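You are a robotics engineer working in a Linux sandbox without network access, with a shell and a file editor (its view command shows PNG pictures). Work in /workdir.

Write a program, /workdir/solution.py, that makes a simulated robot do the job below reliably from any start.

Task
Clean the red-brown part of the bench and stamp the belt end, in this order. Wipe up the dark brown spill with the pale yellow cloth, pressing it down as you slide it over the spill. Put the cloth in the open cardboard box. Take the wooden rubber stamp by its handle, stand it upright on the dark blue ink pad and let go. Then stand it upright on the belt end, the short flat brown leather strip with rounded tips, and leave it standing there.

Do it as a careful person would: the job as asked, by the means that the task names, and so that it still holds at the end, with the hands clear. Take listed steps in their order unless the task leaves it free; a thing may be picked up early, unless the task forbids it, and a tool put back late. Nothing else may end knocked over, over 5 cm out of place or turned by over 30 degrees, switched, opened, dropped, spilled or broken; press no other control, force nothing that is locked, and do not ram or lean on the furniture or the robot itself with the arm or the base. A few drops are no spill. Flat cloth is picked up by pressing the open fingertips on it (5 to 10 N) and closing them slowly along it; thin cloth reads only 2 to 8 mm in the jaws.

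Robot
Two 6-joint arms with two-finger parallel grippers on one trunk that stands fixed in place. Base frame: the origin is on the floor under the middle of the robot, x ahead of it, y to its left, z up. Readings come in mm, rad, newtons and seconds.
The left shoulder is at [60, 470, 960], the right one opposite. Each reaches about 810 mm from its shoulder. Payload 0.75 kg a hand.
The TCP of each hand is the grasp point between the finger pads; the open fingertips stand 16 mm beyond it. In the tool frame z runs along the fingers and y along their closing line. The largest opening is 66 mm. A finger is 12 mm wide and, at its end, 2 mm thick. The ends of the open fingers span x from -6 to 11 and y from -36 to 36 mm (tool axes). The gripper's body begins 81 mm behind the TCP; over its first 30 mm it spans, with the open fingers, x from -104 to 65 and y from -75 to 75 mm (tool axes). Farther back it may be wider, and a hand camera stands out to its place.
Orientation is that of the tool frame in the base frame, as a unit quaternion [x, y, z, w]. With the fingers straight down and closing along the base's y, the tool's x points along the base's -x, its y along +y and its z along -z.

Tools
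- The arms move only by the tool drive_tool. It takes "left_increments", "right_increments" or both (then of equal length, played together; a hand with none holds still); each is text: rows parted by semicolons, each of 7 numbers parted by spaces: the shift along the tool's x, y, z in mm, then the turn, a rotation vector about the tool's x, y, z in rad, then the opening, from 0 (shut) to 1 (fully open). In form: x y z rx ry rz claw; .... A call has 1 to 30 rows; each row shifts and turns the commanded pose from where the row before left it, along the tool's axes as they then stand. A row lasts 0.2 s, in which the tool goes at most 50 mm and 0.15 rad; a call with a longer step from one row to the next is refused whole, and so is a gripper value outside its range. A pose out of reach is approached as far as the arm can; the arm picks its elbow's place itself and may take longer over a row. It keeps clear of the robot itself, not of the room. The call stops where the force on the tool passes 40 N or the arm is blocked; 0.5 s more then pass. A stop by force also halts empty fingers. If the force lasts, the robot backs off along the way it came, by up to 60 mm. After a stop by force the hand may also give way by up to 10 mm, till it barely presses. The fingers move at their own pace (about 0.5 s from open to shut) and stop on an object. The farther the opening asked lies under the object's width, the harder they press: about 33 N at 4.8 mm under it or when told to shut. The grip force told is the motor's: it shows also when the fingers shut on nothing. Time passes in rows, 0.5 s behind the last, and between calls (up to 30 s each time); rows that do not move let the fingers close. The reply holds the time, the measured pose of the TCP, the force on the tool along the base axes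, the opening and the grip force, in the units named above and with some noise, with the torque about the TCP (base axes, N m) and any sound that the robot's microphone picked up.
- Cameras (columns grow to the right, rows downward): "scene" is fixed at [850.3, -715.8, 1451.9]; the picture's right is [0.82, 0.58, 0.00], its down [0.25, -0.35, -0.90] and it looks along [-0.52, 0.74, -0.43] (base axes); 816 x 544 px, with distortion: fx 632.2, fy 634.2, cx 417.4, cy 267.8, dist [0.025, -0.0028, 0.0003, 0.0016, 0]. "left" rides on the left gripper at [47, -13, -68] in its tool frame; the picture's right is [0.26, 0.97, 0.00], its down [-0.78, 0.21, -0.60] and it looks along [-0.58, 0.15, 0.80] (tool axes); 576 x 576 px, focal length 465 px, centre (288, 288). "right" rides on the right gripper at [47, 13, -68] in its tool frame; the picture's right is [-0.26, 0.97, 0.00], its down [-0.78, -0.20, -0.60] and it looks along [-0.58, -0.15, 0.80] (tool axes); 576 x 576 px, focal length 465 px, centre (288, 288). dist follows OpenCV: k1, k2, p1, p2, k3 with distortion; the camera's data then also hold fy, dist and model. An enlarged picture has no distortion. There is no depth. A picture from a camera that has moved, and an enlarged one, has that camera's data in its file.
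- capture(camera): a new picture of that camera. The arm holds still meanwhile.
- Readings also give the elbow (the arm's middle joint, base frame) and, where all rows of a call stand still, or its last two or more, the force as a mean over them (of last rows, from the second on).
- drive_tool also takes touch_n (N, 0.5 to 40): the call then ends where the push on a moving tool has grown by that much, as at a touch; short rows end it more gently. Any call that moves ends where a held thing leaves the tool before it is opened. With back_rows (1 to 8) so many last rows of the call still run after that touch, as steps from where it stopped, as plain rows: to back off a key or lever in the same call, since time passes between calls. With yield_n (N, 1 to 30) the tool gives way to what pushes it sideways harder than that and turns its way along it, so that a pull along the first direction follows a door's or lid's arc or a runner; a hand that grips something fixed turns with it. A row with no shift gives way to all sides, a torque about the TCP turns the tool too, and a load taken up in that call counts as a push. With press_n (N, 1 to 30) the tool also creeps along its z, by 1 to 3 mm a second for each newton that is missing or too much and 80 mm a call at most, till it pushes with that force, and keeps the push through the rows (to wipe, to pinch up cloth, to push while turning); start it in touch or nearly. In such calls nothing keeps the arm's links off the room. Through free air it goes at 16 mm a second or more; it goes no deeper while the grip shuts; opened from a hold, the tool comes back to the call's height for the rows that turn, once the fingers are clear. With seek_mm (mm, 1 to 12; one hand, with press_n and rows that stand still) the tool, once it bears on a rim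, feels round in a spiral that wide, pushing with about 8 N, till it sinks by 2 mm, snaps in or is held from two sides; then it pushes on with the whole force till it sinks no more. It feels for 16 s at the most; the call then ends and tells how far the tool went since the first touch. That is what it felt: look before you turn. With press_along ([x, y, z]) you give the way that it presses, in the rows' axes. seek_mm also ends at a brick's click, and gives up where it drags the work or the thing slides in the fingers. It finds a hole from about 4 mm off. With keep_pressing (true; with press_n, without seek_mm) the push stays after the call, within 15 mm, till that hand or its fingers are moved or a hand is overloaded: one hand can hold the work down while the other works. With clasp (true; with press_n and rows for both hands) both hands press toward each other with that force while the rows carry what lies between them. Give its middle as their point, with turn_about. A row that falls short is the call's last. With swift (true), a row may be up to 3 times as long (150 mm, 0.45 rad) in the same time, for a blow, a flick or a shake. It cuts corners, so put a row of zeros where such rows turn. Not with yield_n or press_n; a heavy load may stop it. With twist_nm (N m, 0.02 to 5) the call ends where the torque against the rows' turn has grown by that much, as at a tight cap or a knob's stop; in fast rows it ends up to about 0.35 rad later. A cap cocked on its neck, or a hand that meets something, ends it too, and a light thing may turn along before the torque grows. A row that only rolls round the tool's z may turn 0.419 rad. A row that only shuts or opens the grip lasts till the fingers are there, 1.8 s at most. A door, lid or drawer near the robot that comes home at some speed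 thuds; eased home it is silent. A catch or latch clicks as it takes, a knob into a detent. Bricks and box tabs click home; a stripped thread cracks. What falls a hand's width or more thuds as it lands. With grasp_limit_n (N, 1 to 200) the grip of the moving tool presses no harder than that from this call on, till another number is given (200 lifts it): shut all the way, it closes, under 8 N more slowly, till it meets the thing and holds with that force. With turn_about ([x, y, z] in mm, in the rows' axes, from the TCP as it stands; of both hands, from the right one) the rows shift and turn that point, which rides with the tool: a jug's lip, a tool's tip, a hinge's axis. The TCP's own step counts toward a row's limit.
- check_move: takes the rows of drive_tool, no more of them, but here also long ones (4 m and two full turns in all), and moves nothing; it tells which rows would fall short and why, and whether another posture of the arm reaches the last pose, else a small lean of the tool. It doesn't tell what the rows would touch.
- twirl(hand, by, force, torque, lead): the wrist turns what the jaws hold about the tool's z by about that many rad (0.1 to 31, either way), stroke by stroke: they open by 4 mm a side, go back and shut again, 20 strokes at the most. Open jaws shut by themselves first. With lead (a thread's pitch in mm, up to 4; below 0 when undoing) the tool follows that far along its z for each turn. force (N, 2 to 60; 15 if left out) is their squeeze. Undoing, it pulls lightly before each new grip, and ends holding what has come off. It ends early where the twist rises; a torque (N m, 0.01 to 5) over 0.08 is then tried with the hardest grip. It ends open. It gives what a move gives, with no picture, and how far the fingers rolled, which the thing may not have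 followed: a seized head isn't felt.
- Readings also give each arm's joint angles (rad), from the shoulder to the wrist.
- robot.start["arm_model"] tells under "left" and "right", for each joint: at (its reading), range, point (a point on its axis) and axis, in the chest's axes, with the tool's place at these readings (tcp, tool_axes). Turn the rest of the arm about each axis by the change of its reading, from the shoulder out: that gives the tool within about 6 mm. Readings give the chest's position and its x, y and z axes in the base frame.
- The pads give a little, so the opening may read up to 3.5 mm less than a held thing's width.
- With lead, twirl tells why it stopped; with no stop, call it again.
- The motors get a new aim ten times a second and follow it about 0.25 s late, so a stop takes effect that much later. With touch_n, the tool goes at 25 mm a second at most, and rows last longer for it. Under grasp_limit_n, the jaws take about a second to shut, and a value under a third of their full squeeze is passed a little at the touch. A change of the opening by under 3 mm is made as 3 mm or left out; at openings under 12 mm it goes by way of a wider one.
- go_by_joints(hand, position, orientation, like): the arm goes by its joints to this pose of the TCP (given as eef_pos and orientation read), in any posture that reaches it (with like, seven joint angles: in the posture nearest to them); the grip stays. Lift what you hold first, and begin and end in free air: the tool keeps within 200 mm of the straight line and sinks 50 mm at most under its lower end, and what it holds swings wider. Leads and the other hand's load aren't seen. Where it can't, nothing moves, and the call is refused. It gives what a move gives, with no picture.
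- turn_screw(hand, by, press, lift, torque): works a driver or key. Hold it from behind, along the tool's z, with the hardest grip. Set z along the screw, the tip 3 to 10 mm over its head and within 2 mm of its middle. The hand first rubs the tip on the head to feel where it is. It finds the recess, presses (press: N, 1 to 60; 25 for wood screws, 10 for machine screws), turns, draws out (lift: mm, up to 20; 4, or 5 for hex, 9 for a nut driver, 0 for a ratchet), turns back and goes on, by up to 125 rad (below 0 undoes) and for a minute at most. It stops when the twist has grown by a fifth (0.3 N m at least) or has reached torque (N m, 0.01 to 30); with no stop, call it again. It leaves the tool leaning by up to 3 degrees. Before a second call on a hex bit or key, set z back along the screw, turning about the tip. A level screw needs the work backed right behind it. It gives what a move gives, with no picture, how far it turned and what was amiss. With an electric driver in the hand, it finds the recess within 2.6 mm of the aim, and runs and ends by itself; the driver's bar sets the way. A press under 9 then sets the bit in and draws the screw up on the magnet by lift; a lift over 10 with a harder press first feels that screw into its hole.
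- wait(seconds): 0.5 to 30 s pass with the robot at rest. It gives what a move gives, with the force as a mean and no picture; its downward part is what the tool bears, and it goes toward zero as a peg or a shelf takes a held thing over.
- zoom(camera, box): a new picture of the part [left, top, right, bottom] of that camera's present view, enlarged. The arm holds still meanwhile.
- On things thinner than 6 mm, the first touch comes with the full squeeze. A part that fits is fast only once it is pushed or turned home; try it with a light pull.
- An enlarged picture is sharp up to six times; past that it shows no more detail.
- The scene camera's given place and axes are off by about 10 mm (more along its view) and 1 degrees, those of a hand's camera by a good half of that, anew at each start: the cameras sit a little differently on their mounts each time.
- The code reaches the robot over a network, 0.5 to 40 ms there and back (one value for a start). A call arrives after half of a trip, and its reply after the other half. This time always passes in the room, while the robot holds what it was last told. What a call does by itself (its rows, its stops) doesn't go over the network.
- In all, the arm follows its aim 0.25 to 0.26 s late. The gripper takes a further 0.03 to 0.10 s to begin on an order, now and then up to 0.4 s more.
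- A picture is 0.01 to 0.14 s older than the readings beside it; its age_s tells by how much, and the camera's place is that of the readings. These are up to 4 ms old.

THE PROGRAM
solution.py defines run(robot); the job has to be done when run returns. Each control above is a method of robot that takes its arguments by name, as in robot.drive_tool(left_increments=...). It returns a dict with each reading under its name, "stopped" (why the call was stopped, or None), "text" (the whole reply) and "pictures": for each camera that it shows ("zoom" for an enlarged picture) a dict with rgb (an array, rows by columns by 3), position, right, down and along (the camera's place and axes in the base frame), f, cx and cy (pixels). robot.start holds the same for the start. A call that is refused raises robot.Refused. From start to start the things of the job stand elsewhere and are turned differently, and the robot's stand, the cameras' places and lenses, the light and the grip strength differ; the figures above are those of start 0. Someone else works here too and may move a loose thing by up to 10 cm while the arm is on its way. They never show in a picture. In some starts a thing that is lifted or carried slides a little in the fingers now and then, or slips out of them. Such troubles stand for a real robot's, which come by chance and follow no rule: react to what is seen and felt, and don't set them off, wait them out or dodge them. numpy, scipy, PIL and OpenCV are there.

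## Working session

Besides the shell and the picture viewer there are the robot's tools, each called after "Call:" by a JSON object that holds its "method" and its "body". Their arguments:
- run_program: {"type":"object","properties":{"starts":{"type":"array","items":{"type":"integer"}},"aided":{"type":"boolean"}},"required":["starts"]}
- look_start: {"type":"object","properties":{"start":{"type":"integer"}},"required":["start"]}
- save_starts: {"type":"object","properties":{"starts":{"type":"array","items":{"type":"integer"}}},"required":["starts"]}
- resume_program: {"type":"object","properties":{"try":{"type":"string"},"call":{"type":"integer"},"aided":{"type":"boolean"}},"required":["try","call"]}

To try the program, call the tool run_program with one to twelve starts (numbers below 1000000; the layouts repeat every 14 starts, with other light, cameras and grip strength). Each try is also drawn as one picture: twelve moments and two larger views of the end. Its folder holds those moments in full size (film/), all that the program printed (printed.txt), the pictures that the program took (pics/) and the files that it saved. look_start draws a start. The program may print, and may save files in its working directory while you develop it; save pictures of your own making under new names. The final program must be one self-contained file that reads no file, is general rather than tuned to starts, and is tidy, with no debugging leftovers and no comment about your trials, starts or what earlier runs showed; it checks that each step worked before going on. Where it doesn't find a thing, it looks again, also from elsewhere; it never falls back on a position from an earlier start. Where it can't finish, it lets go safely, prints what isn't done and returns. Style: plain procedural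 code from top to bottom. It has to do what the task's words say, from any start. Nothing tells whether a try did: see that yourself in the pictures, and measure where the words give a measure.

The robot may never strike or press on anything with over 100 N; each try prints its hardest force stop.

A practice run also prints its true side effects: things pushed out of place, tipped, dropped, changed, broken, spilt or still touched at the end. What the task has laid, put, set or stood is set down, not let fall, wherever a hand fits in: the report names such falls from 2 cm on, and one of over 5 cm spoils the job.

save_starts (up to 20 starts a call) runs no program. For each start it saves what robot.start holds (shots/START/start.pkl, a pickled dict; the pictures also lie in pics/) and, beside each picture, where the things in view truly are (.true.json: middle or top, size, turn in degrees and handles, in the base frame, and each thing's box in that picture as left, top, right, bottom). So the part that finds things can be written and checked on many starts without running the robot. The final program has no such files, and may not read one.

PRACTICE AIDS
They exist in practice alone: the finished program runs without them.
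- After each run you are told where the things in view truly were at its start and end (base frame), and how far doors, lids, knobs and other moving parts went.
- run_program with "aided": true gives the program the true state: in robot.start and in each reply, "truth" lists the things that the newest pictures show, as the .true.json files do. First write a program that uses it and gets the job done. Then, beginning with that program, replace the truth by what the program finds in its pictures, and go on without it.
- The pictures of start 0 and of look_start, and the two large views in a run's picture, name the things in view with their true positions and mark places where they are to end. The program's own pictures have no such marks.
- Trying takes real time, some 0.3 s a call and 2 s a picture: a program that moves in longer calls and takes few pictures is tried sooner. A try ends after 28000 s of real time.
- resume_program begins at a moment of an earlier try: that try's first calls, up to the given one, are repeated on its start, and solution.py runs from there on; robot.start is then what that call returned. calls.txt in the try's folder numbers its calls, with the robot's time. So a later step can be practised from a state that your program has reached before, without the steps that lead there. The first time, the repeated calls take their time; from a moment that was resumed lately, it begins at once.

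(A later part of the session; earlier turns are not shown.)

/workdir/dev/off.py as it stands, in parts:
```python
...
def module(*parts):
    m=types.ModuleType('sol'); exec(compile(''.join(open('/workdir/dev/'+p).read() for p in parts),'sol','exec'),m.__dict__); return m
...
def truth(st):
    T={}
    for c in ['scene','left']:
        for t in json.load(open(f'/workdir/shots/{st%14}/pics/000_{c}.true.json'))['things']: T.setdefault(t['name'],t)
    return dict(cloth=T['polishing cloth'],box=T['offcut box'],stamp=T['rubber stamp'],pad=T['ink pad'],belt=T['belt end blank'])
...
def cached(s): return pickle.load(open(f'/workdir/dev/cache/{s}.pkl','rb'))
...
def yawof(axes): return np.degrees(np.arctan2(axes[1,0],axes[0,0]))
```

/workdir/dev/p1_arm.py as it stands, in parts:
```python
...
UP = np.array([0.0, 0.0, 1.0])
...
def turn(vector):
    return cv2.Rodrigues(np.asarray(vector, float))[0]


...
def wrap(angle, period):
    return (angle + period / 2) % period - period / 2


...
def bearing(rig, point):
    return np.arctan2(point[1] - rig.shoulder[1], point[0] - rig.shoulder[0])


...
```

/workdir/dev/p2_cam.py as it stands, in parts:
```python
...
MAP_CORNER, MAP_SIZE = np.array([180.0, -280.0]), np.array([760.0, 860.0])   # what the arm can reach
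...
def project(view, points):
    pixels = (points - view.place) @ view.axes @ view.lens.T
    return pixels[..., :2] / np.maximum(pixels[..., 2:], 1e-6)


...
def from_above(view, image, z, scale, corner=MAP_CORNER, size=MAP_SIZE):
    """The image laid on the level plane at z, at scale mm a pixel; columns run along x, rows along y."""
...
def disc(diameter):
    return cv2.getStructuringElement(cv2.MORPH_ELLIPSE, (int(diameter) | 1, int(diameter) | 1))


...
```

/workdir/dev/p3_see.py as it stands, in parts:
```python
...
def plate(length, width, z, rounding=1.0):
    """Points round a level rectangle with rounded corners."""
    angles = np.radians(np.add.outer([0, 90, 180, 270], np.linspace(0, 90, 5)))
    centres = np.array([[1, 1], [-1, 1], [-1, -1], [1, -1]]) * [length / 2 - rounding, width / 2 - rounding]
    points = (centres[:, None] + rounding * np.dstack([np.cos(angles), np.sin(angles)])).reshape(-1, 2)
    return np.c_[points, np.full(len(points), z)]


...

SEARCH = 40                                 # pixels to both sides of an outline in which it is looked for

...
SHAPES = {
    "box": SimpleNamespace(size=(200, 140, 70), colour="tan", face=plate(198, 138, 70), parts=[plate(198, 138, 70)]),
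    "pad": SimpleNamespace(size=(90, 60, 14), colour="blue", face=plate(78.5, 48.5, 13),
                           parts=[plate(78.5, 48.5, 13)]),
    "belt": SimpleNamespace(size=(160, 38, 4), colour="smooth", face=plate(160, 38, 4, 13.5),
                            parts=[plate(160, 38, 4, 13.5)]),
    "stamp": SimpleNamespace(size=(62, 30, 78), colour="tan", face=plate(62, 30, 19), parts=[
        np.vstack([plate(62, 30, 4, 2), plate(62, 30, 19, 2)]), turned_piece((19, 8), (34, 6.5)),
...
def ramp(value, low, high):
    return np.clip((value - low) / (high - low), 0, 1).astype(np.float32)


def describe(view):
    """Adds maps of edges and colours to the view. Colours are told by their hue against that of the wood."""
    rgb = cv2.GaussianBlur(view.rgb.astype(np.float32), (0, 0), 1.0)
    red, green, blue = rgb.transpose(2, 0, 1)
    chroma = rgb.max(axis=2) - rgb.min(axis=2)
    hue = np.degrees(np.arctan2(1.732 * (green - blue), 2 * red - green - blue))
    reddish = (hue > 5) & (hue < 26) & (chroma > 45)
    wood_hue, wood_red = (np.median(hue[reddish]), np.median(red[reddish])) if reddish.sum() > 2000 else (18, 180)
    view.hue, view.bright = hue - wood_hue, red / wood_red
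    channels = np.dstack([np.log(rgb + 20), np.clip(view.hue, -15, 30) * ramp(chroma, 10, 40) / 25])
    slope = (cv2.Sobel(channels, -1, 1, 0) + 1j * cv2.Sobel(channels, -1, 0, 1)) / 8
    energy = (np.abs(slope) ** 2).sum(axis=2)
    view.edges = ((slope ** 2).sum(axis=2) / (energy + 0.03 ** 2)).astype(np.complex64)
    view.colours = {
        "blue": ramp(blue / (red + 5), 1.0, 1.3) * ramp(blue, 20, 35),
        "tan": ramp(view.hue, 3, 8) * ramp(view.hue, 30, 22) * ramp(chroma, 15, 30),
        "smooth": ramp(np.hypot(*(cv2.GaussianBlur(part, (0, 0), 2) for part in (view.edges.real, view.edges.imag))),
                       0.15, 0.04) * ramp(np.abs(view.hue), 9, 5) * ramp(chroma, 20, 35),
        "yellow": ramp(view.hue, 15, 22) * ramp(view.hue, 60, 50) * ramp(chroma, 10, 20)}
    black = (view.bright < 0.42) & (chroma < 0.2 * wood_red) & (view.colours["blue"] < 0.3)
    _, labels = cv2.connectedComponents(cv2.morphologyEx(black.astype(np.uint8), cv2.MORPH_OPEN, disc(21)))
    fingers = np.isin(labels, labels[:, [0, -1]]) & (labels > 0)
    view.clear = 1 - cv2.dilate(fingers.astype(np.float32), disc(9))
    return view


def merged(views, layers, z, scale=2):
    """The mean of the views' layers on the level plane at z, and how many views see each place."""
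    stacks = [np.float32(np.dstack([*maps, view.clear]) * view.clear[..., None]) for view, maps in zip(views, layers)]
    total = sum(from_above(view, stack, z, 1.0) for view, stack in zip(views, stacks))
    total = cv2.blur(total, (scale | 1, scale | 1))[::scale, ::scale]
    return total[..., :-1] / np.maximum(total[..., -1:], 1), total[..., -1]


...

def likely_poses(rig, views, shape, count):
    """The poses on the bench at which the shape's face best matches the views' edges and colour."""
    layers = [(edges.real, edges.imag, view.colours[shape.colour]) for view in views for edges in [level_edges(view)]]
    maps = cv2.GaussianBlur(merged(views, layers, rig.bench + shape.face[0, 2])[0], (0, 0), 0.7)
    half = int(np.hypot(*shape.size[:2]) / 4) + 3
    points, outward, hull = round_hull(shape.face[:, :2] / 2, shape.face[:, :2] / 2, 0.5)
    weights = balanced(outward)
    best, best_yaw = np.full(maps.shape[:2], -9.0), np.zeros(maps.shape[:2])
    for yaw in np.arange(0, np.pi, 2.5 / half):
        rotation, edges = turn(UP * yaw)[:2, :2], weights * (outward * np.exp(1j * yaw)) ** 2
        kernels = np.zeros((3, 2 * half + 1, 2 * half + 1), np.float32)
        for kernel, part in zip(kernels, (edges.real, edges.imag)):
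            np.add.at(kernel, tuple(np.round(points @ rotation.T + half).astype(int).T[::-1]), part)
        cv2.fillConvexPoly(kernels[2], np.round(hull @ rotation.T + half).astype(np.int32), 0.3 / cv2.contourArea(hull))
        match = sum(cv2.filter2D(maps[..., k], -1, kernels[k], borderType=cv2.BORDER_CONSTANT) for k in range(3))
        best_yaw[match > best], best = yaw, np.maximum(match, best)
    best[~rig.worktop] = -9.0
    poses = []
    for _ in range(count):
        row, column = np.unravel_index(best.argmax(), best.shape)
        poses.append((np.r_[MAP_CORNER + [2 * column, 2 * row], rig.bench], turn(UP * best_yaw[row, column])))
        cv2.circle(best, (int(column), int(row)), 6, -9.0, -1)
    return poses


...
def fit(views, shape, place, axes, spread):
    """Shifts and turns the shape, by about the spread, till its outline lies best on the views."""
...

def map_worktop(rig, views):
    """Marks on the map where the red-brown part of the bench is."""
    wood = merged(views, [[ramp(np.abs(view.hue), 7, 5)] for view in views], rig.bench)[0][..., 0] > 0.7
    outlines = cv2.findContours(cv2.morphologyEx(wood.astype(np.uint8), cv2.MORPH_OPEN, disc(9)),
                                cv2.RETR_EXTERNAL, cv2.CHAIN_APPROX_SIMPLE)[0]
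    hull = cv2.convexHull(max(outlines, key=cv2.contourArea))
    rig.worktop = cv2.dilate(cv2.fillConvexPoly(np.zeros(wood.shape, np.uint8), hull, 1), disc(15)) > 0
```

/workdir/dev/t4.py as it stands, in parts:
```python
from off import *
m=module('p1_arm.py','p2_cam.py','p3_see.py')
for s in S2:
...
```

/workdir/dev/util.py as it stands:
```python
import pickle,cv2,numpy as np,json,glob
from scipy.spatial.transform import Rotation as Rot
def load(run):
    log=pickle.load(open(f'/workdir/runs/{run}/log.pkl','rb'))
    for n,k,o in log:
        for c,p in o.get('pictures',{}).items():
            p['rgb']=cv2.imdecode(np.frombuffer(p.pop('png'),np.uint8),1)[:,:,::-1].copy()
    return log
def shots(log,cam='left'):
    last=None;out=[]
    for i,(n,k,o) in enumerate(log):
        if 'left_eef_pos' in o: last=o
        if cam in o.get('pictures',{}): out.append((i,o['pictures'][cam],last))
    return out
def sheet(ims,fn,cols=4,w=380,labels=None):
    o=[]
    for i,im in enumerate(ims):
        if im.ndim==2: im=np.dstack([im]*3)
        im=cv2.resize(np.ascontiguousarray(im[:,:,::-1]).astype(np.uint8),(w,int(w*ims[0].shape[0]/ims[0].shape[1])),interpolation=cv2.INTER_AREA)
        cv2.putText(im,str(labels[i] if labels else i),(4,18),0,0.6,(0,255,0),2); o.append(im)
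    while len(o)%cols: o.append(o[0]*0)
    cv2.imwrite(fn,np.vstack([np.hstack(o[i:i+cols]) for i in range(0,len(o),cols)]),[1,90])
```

```bash
cd /workdir/dev; python - <<'E'
s=open('p3_see.py').read()
a=s.index("def describe"); b=s.index("def merged")
s=s[:a]+'''def describe(view, wood):
    """Adds maps of edges and colours to the view, after balancing its colours by that of the wood."""
    rgb = np.minimum(cv2.GaussianBlur(view.rgb * np.float32(WOOD * wood[0] / wood), (0, 0), 1.0), 255)
    red, green, blue = rgb.transpose(2, 0, 1)
    chroma = rgb.max(axis=2) - rgb.min(axis=2)
    hue = np.degrees(np.arctan2(1.732 * (green - blue), 2 * red - green - blue)) - WOOD_HUE
    wooden = (np.abs(hue) < 5) & (chroma > 45)
    wood_red = np.median(red[wooden]) if wooden.sum() > 2000 else wood[0]
    greenness = np.log((green + 5) / (red + 5) / WOOD[1])
    channels = np.dstack([np.log(rgb + 20), np.clip(hue, -15, 30) * ramp(chroma, 10, 40) / 25])
    slope = (cv2.Sobel(channels, -1, 1, 0) + 1j * cv2.Sobel(channels, -1, 0, 1)) / 8
    view.edges = np.complex64((slope ** 2).sum(axis=2) / ((np.abs(slope) ** 2).sum(axis=2) + 0.03 ** 2))
    grain = np.hypot(cv2.GaussianBlur(view.edges.real, (0, 0), 2), cv2.GaussianBlur(view.edges.imag, (0, 0), 2))
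    view.colours = {
        "wood": ramp(np.abs(hue), 8, 5) * ramp(chroma, 15, 30),
        "smooth": ramp(grain, 0.15, 0.04) * ramp(np.abs(hue), 9, 5) * ramp(chroma, 20, 35),
        "tan": ramp(hue, 3, 8) * ramp(hue, 32, 24) * ramp(chroma, 15, 30),
        "blue": ramp(blue / (red + 5), 1.0, 1.3) * ramp(blue, 20, 35),
        "yellow": ramp(hue, 14, 19) * ramp(hue, 65, 55) * ramp(greenness, 0.32, 0.4) * ramp(red / wood_red, 0.3, 0.5),
        "spill": ramp(greenness, -0.25, -0.42) * ramp(np.abs(hue), 14, 10)}
    black = (red < 0.42 * wood_red) & (chroma < 0.2 * wood_red) & (view.colours["blue"] < 0.3)
    _, labels = cv2.connectedComponents(cv2.morphologyEx(black.astype(np.uint8), cv2.MORPH_OPEN, disc(21)))
    fingers = np.isin(labels, labels[:, [0, -1]]) & (labels > 0)
    view.clear = 1 - cv2.dilate(fingers.astype(np.float32), disc(9))
    return view


'''+s[b:]
a=s.index("def map_worktop")
s=s[:a]+'''def map_worktop(rig, views):
    """Notes for each place on the map how far inside the red-brown part of the bench it lies."""
    wood = colour_map(views, "wood", rig.bench)[0] > 0.7
    hull = cv2.convexHull(cv2.findNonZero(biggest_patch(wood, 9)))
    top = cv2.fillConvexPoly(np.zeros(wood.shape, np.uint8), hull, 1)
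    rig.inland = GRID * (cv2.distanceTransform(top, cv2.DIST_L2, 3) - cv2.distanceTransform(1 - top, cv2.DIST_L2, 3))


def colour_map(views, colour, z):
    maps, seen = merged(views, [[view.colours[colour]] for view in views], z)
    return maps[..., 0], seen


def biggest_patch(mask, narrowest):
    """The mask's biggest patch, without what is narrower than so many cells."""
    mask = cv2.morphologyEx(cv2.morphologyEx(np.uint8(mask), cv2.MORPH_CLOSE, disc(3)), cv2.MORPH_OPEN, disc(narrowest))
    count, labels, stats, _ = cv2.connectedComponentsWithStats(mask)
    return np.uint8(labels == 1 + stats[1:, cv2.CC_STAT_AREA].argmax()) if count > 1 else mask


def places_of(rig, mask):
    cells = np.argwhere(mask)[:, ::-1]
    return np.c_[MAP_CORNER + GRID * cells, np.full(len(cells), rig.bench)]


def standing(place, yaw):
    return np.array(place, float), turn(UP * yaw)


def without(views, rig, names):
    """The views with those things' pictures marked as hidden."""
    views = [SimpleNamespace(**{**vars(view), "clear": view.clear.copy()}) for view in views]
    for name in set(names) & set(rig.things):
        thing, shape = rig.things[name], SHAPES[name]
        for part in shape.parts if name == "stamp" else [np.vstack([shape.face, shape.face * [1, 1, 0]])]:
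            points = thing.place + part @ thing.axes.T
            for view in views:
                if ((points - view.place) @ view.axes[:, 2]).min() > 20:
                    hull = cv2.convexHull(np.int32(project(view, points)))
                    cv2.polylines(cv2.fillConvexPoly(view.clear, hull, 0), [hull], True, 0, 5)
    return views


def find_patch(rig, views, name):
    """The cloth or the spill: its middle and the places that it covers, or None."""
    colour, narrowest, least_area = {"cloth": ("yellow", 9, 1000), "spill": ("spill", 5, 200)}[name]
    amount, _ = colour_map(without(views, rig, ["box", "stamp"]), colour, rig.bench)
    places = places_of(rig, biggest_patch((amount > 0.5) & (rig.inland > 0), narrowest))
    return SimpleNamespace(place=places.mean(axis=0), places=places) if len(places) * GRID ** 2 > least_area else None


def is_good(name, found):
    return found.score > SHAPES[name].score and found.seen > 0.55


def refit(rig, views, name, place, axes):
    """The thing as the views show it near that pose, or None."""
    shape = SHAPES[name]
    views = views if name == "stamp" else without(views, rig, ["stamp"])
    found = fit(views, shape, place, axes, np.array([2.5, 2.5, 0, 0, 0, 4 / shape.size[0]]))
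    return found if is_good(name, found) else None


def search(rig, views, name):
    """The thing, wherever on the bench the views show it, or None."""
    if name not in SHAPES:
        return find_patch(rig, views, name)
    found = []
    for level in [0, 13] if name == "stamp" else [0]:
        found += [refit(rig, views, name, *pose) for pose in likely_poses(rig, views, SHAPES[name], rig.bench + level)]
    return max(filter(None, found), key=lambda thing: thing.score * thing.seen, default=None)


'''
s=s.replace("def likely_poses(rig, views, shape, count):","def likely_poses(rig, views, shape, z):").replace("rig.bench + shape.face[0, 2])[0]","z + shape.face[0, 2])[0]")
s=s.replace("best[~rig.worktop] = -9.0","best[rig.inland < -shape.size[1] / 2] = -9.0").replace("for _ in range(count):","for _ in range(5):")
s=s.replace("poses.append((np.r_[MAP_CORNER + [2 * column, 2 * row], rig.bench], turn(UP * best_yaw[row, column])))","poses.append(standing([*MAP_CORNER + [GRID * column, GRID * row], z], best_yaw[row, column]))")
s=s.replace("def merged(views, layers, z, scale=2):","def merged(views, layers, z):").replace("total = cv2.blur(total, (scale | 1, scale | 1))[::scale, ::scale]","total = cv2.blur(total, (3, 3))[::GRID, ::GRID]")
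s=s.replace("SEARCH = 40 ","WOOD, WOOD_HUE = np.array([1.0, 0.575, 0.37]), 18.0\nGRID = 2                                    # the size of a cell of the map\nSEARCH = 40 ")
s=s.replace('colour="tan", face=plate(198','colour="tan", score=0.45, face=plate(198').replace('colour="blue",','colour="blue", score=0.5,').replace('colour="smooth",','colour="smooth", score=0.38,').replace('colour="tan", face=plate(62','colour="tan", score=0.42, face=plate(62')
open('p3_see.py','w').write(s)
E
cat > t5.py <<'E'
from off import *
m=module('p1_arm.py','p2_cam.py','p3_see.py')
for s in map(int,sys.argv[1:]):
    rig,V,sc=cached(s); T=truth(s); t=time.time(); V=[m.describe(v,rig.wood) for v in V]; m.map_worktop(rig,V[:8]); o=[]
    for n in ('stamp','box','pad','belt','cloth','spill'):
        f=rig.things[n]=m.search(rig,V[:8],n)
        if f is None: o.append(n+' NONE'); del rig.things[n]
    F=rig.things; sh=rig.shoulder
    dj=np.mean([m.wrap(m.bearing(rig,F[n].place)-m.bearing(rig,T[n]['centre']),6.283) for n in ('stamp','box','pad','belt') if n in F]); R=m.turn([0,0,-dj])
    for n,f in F.items():
        c=np.array(T[n]['centre'] if n in T else np.array(T['cloth']['centre'])+[-168,-39,0]); e=(R@(f.place-sh)+sh-c)[:2]
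        o.append('%s %s'%(n,e.round(1))+(' %.1f s%.2f c%.2f'%(m.wrap(yawof(f.axes)-np.degrees(dj)-T[n]['yaw'],180),f.score,f.colour) if n in m.SHAPES else ' a%d'%(len(f.places)*4)))
    print(s,'%.0fs j0 %.1f'%(time.time()-t,np.degrees(dj)),' | '.join(o))
    # single-view scores at the true pose and best false scores
    for n,shp in m.SHAPES.items():
        if n not in F: continue
        sp=np.array([2.5,2.5,0,0,0,4/shp.size[0]]); tr=[];fa=[]
        for k,v in enumerate(V):
            vv=[v] if n=='stamp' else m.without([v],rig,['stamp'])
            f=m.fit(vv,shp,F[n].place,F[n].axes,sp)
            if f.seen>.55: tr.append('%d:%.2f/%.1f'%(k,f.score,np.linalg.norm(f.place-F[n].place)))
            if k in (2,3,5,10) and n!='box' or k==3:
                for p,a in m.likely_poses(rig,vv,shp,rig.bench):
                    g=m.fit(vv,shp,p,a,sp)
                    if g.seen>.55 and np.linalg.norm(g.place-F[n].place)>8: fa.append(g.score)
        print('    ',n,' '.join(tr),' false',np.sort(fa)[::-1][:3],flush=True)
E
(python t5.py 15 16 17 18 19 20 21 > o1.txt 2>&1 &) ; python t5.py 22 23 24 25 26 27 28 > o2.txt 2>&1; sleep 15; cat o1.txt o2.txt
```

```text
15 10s j0 0.2 stamp [-3.1  2. ] 0.8 s0.86 c0.97 | box [-1.4  3.4] 0.4 s0.79 c0.78 | pad [-2.5  1.5] 0.1 s0.96 c1.00 | belt [-3.   1.8] 0.6 s0.48 c0.71 | cloth [-1.4  3.2] a19512 | spill [-5.3  2.6] a1680
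     box 2:0.79/0.6 3:0.77/0.3 5:0.76/0.9 9:0.83/1.2 13:0.75/0.6  false [0.45 0.39 0.36]
     pad 0:0.93/0.4 1:0.96/0.2 2:0.96/0.6 3:0.95/0.5 5:0.98/0.3 12:0.94/0.6  false [0.57 0.52 0.5 ]
     belt 2:0.49/1.4 3:0.50/1.5 5:0.49/1.5 13:0.46/0.7  false [0.19 0.08 0.05]
     stamp 0:0.84/0.4 1:0.83/0.9 6:0.89/0.2 7:0.89/0.7 10:0.90/0.5 11:0.93/0.2  false [0.54 0.49 0.4 ]
16 9s j0 0.5 stamp [-4.   2.5] 0.1 s0.87 c1.00 | box [-3.5  4. ] 0.4 s0.74 c0.92 | pad [-3.4  1.7] 0.2 s0.96 c1.00 | belt [-3.   2.4] 1.1 s0.58 c0.70 | cloth [-1.1  3.3] a19648 | spill [-6.2  2.7] a1648
     box 2:0.75/0.6 3:0.74/0.5 4:0.78/0.5 5:0.68/1.0 9:0.82/1.0 13:0.70/1.6  false [0.42]
     pad 0:0.94/0.1 1:0.95/0.1 2:0.97/0.1 5:0.97/0.1 12:0.96/0.2  false [0.59 0.57 0.51]
     belt 2:0.60/1.2 3:0.59/0.3 5:0.58/1.0 13:0.59/0.6  false [0.36 0.13 0.09]
     stamp 0:0.86/0.6 1:0.87/0.3 6:0.88/0.1 7:0.89/0.2 10:0.85/0.3 11:0.87/0.3  false [0.36 0.31 0.29]
17 9s j0 0.8 stamp [ 1.6 -1.3] -0.1 s0.70 c0.97 | box [0.5 0.3] -0.7 s0.81 c0.83 | pad [ 0.7 -0.9] 0.3 s0.97 c1.00 | belt [0.4 0. ] 0.2 s0.60 c0.74 | cloth [ 2.9 -1.4] a19392 | spill [-1.4 -0.7] a1700
     box 2:0.80/0.9 3:0.81/0.4 4:0.83/0.1 5:0.76/0.6 9:0.81/0.4  false [0.46 0.4  0.4 ]
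     pad 2:0.97/0.4 3:0.98/0.4 5:0.97/0.3 12:0.97/0.8 13:0.97/0.6  false [0.55 0.5  0.49]
     belt 0:0.61/0.7 2:0.62/1.7 3:0.61/1.0 5:0.59/0.6 13:0.61/1.1  false [0.35 0.23 0.12]
     stamp 0:0.69/0.9 1:0.66/0.4 6:0.70/0.2 7:0.76/0.2 10:0.79/0.4 11:0.86/0.6  false [0.36 0.33 0.27]
18 9s j0 0.5 stamp [ 9.7 -6.5] -0.8 s0.89 c1.00 | box [ 5.3 -3.7] -1.4 s0.80 c0.81 | pad [ 6.  -4.6] -0.9 s0.96 c1.00 | belt [ 5.2 -3.4] -0.3 s0.60 c0.71 | cloth [10.  -8.1] a19668 | spill [ 4.7 -6.1] a1708
     box 2:0.78/1.6 3:0.80/0.3 4:0.83/0.2 5:0.76/1.3 9:0.81/0.5  false [0.48 0.47 0.36]
     pad 2:0.96/0.7 3:0.96/0.1 5:0.97/0.3 12:0.95/0.6 13:0.95/0.9  false [0.54 0.51 0.48]
     belt 2:0.61/1.7 3:0.62/1.3 13:0.61/1.7  false [0.36 0.07 0.05]
     stamp 0:0.89/1.0 1:0.90/0.8 6:0.91/0.1 7:0.92/0.7 10:0.92/0.2 11:0.89/0.2  false [0.32 0.27 0.23]
19 10s j0 0.4 stamp [-5.3  3.6] 0.5 s0.90 c1.00 | box [-3.   4.8] 0.6 s0.75 c0.75 | pad [-4.6  2. ] -0.1 s0.96 c1.00 | belt [-3.9  2. ] 1.1 s0.60 c0.75 | cloth [-3.   3.7] a19368 | spill [-6.9  3.3] a1704
     box 2:0.76/0.6 3:0.77/0.3 4:0.81/0.6 5:0.67/1.2 9:0.83/4.3  false [0.45]
     pad 2:0.96/0.5 3:0.97/0.3 5:0.98/0.1 12:0.95/0.4 13:0.98/0.9  false [0.57 0.56 0.55]
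     belt 2:0.61/1.8 3:0.60/0.2 5:0.61/0.9 13:0.61/0.3  false [0.35 0.09 0.08]
     stamp 0:0.89/0.6 1:0.89/0.4 6:0.93/0.0 7:0.93/0.8 10:0.93/0.6 11:0.93/0.3  false [0.33 0.24 0.22]
20 9s j0 -0.3 stamp [-0.6  0.2] 0.2 s0.89 c1.00 | box [0. 2.] 0.5 s0.68 c0.92 | pad [-1.5  0.6] -0.1 s0.95 c1.00 | belt [-0.9  0.3] 1.0 s0.60 c0.79 | cloth [0.5 0.4] a19588 | spill [-3.8  0.7] a1636
     box 2:0.73/1.6 3:0.72/0.4 4:0.76/1.1 5:0.60/2.9 9:0.80/3.9  false [0.47 0.45 0.45]
     pad 0:0.95/0.3 1:0.95/0.1 2:0.95/0.5 7:0.94/0.3 12:0.95/0.2  false [0.61 0.61 0.6 ]
     belt 2:0.63/1.2 3:0.62/1.0 5:0.59/0.2 13:0.61/0.2  false [0.36 0.31 0.03]
     stamp 0:0.91/0.3 1:0.86/0.6 6:0.90/0.1 7:0.92/0.2 10:0.90/0.4 11:0.89/0.3  false [0.22 0.22 0.2 ]
21 10s j0 0.8 stamp [-3.2  1.8] -0.0 s0.86 c1.00 | box [-3.3  3.5] -0.5 s0.77 c0.91 | pad [-3.3  2.3] 0.0 s0.97 c1.00 | belt [-3.   2.6] 0.7 s0.59 c0.62 | cloth [-1.8  2.1] a19588 | spill [-6.   2.4] a1748
     box 2:0.78/0.5 3:0.77/1.1 4:0.85/0.2 5:0.71/0.4 9:0.82/0.5 13:0.81/0.7  false [0.5  0.45]
     pad 0:0.97/0.1 1:0.97/0.4 2:0.97/0.5 12:0.95/0.6  false [0.55 0.51 0.5 ]
     belt 2:0.59/1.5 3:0.61/0.7 13:0.60/0.9  false [0.36 0.15 0.13]
     stamp 0:0.89/0.3 1:0.79/0.8 6:0.88/0.0 7:0.89/0.4 10:0.87/0.5 11:0.90/0.7 12:0.81/1.2  false [0.48 0.34 0.31]
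22 10s j0 -0.5 stamp [-0.3  0.2] -0.4 s0.90 c1.00 | box [-0.1  2.3] -0.1 s0.76 c0.87 | pad [-1.5  0.5] 0.0 s0.97 c1.00 | belt [-1.1  0.8] 0.4 s0.60 c0.69 | cloth [1.2 1. ] a19568 | spill [-3.5  0.7] a1756
     box 2:0.76/1.4 3:0.77/0.4 4:0.77/0.1 5:0.68/1.1 9:0.83/1.9  false [0.54 0.45 0.37]
     pad 0:0.98/0.3 1:0.98/0.3 2:0.98/0.2 5:0.97/0.2 12:0.95/0.6 13:0.96/0.9  false [0.65 0.59 0.53]
     belt 2:0.61/1.2 3:0.63/0.6 5:0.62/0.6 13:0.61/1.0  false [0.35 0.24 0.19]
     stamp 0:0.91/0.9 1:0.87/0.3 6:0.93/0.0 7:0.92/0.6 10:0.91/0.1 11:0.93/0.2  false [0.27 0.24 0.22]
23 9s j0 0.9 stamp [ 2.9 -2.6] 0.0 s0.90 c1.00 | box [ 0.1 -0.4] -0.8 s0.77 c0.88 | pad [ 2.5 -1.4] -0.3 s0.95 c1.00 | belt [1.6 0.8] -0.5 s0.60 c0.77 | cloth [ 5.2 -3.1] a19764 | spill [-0.2 -2.1] a1716
     box 2:0.81/0.9 3:0.80/0.2 4:0.82/0.4 5:0.70/0.7 9:0.77/1.0  false [0.42 0.36]
     pad 0:0.95/0.4 1:0.97/0.4 2:0.97/0.3 7:0.94/0.2 12:0.97/0.2  false [0.6  0.58 0.56]
     belt 2:0.60/2.4 3:0.62/0.6 13:0.61/1.4  false [0.13 0.09 0.04]
     stamp 0:0.90/0.8 1:0.88/0.8 6:0.93/0.2 7:0.92/0.2 10:0.91/0.3 11:0.90/0.5 12:0.93/0.7  false [0.28 0.26 0.24]
24 9s j0 -1.2 stamp [ 8.  -5.7] -0.3 s0.84 c1.00 | box [ 5.  -3.7] -0.1 s0.78 c0.79 | pad [ 7.1 -4.7] -0.8 s0.96 c1.00 | belt [ 5.8 -3.5] 0.4 s0.60 c0.72 | cloth [ 9.4 -6.2] a19744 | spill [ 5.2 -5.8] a884
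     box 2:0.79/0.8 3:0.80/0.4 4:0.83/0.1 5:0.73/0.8 9:0.86/0.7 13:0.75/1.7  false [0.46 0.41 0.39]
     pad 0:0.97/0.6 1:0.97/0.6 2:0.96/0.5 7:0.95/0.1 12:0.97/1.0  false [0.5  0.5  0.49]
     belt 2:0.60/1.0 3:0.60/0.4 5:0.61/0.5 13:0.58/1.3  false [0.35 0.07 0.07]
     stamp 0:0.82/0.5 1:0.81/0.6 6:0.86/0.3 7:0.90/0.1 10:0.83/0.4 11:0.75/0.2 12:0.83/2.8  false [0.33 0.32 0.27]
25 10s j0 -0.1 stamp [ 2.4 -2.3] 0.6 s0.87 c0.98 | box [ 2.1 -0.2] -0.4 s0.78 c1.00 | pad [ 2.3 -1.3] 0.4 s0.95 c1.00 | belt [ 1.6 -1.1] 0.4 s0.61 c0.76 | cloth [ 3.8 -2.2] a19796 | spill [-0.8 -1.9] a1636
     box 2:0.79/0.3 3:0.80/0.8 4:0.80/0.1 5:0.74/1.0 9:0.88/0.5  false [0.49 0.4  0.37]
     pad 0:0.96/0.3 1:0.96/0.6 2:0.96/0.2 7:0.96/0.3 12:0.96/0.5  false [0.58 0.57 0.54]
     belt 2:0.62/1.7 3:0.63/0.5 5:0.62/0.4 13:0.61/0.6  false [0.34 0.14 0.11]
     stamp 0:0.89/1.0 1:0.85/0.7 6:0.91/0.0 7:0.92/0.2 10:0.90/0.9 11:0.90/0.9 12:0.82/0.9  false [0.37 0.34 0.33]
26 10s j0 0.1 stamp [ 7.4 -4.6] -0.5 s0.89 c0.99 | box [ 3.9 -3.3] -0.4 s0.78 c0.99 | pad [ 5.4 -3.6] -0.1 s0.97 c1.00 | belt [ 5.2 -3.9] -0.1 s0.59 c0.73 | cloth [ 8.7 -5.5] a19356 | spill [ 3.6 -4.5] a1704
     box 2:0.80/1.4 3:0.80/0.4 4:0.82/0.6 5:0.70/1.8 9:0.84/2.9  false [0.49 0.44 0.42]
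     pad 2:0.97/0.5 3:0.98/0.5 5:0.98/0.3 12:0.95/0.9 13:0.97/0.9  false [0.59 0.53 0.52]
     belt 0:0.63/0.5 2:0.62/0.3 3:0.59/0.2 5:0.62/1.6 13:0.63/0.5  false [0.38 0.36 0.23]
     stamp 0:0.92/0.9 1:0.88/0.5 6:0.93/0.1 7:0.89/0.8 10:0.91/0.2 11:0.90/0.2  false [0.31 0.27 0.25]
27 9s j0 0.2 stamp [ 6.1 -4.3] -0.1 s0.76 c0.71 | box [ 2.4 -2.6] -0.2 s0.79 c0.90 | pad [ 3.9 -3.8] -0.3 s0.97 c1.00 | belt [ 4.1 -3. ] -0.3 s0.58 c0.70 | cloth [ 7.6 -6.7] a19928 | spill [ 2.5 -4.8] a1772
     box 2:0.84/1.2 3:0.81/0.1 4:0.81/0.4 5:0.72/1.3 9:0.86/1.2  false [0.5]
     pad 0:0.98/0.7 2:0.97/0.2 3:0.97/0.2 5:0.97/0.3 12:0.97/0.5 13:0.97/0.9  false [0.6  0.59 0.58]
     belt 0:0.58/1.2 2:0.57/0.8 3:0.58/0.4 5:0.59/1.3 13:0.59/0.6  false [0.35 0.3  0.24]
     stamp 0:0.77/0.7 1:0.71/0.5 5:0.83/0.3 6:0.74/0.6 7:0.75/0.3 10:0.82/0.3 11:0.87/0.3  false [0.31 0.25 0.23]
28 10s j0 -0.4 stamp [-4.7  2. ] 0.7 s0.81 c0.96 | box [-1.1  4.7] 0.3 s0.74 c0.89 | pad [-3.7  2.3] -0.6 s0.96 c1.00 | belt [-3.3  1.9] 0.7 s0.56 c0.72 | cloth [-0.6  3.6] a19684 | spill [-6.2  2.8] a1788
     box 2:0.76/0.4 3:0.72/1.2 4:0.78/0.3 5:0.72/1.0 9:0.78/0.8 13:0.64/3.0  false [0.37 0.36 0.33]
     pad 2:0.96/0.5 3:0.96/0.6 5:0.97/0.3 12:0.95/0.4 13:0.97/1.0  false [0.58 0.52 0.48]
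     belt 0:0.60/1.8 2:0.59/2.4 3:0.61/1.1 5:0.61/1.1 13:0.57/0.5  false [0.37 0.35 0.25]
     stamp 0:0.86/0.8 1:0.74/0.8 6:0.82/0.1 7:0.85/0.2 10:0.85/0.3 11:0.87/0.4  false [0.43 0.32 0.31]
```

```bash
cd /workdir/dev; python - <<'E'
from off import *
m=module('p1_arm.py','p2_cam.py','p3_see.py')
rig,V,sc=cached(24); V=[m.describe(v,rig.wood) for v in V[:8]]
c=np.array([533.,220])-60; ims=[]
for v in V: ims.append(m.from_above(v,v.rgb,rig.bench,.4,c,np.array([120,120])))
for v in V: ims.append(m.from_above(v,np.dstack([v.colours['spill'],v.clear*.3,v.clear*0])*255,rig.bench,.4,c,np.array([120,120])))
sheet(ims,'a.jpg',8,230)
E
```

```text
(no output)
```

View /workdir/dev/a.jpg

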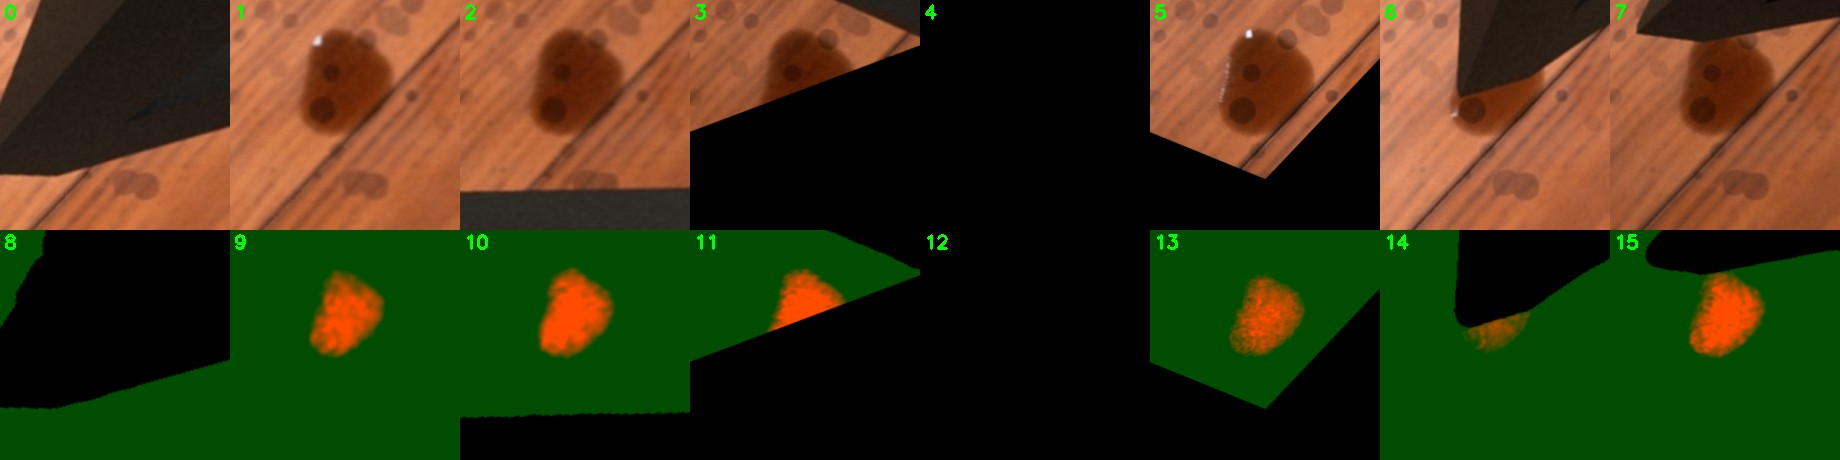

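```bash
cd /workdir/dev; python - <<'E'
from off import *
from scipy.ndimage import median_filter
m=module('p1_arm.py','p2_cam.py','p3_see.py'); ims=[]
def show(im):
    f=cv2.GaussianBlur(im.astype(np.float32),(0,0),1.5)+5; l=np.log(f); o=[im]
    for k in (l[...,1]-l[...,0],l[...,2]-l[...,0],l[...,2]-l[...,1]):
        k=k-np.median(k); o.append(cv2.applyColorMap(np.clip(170+k*300,0,255).astype(np.uint8),cv2.COLORMAP_TURBO)[:,:,::-1])
    return o
for s,k in ((24,5),(24,2),(15,5),(28,2)):
    rig,V,sc=cached(s); c=np.array(truth(s)['cloth']['centre'][:2])+[-168,-39]-70
    ims+=show(m.from_above(V[k],V[k].rgb,rig.bench,.5,c,np.array([140,140])))
L=load('004_start14'); p=shots(L)[-1][1]['rgb']; ims+=show(cv2.resize(p[190:300,260:370],(280,280)))
z=shots(L,'zoom')[-2][1]['rgb']; ims+=show(cv2.resize(z[:,137:679],(280,280),interpolation=cv2.INTER_AREA))
sheet(ims,'a.jpg',8,240)
E
```

```text
(no output)
```

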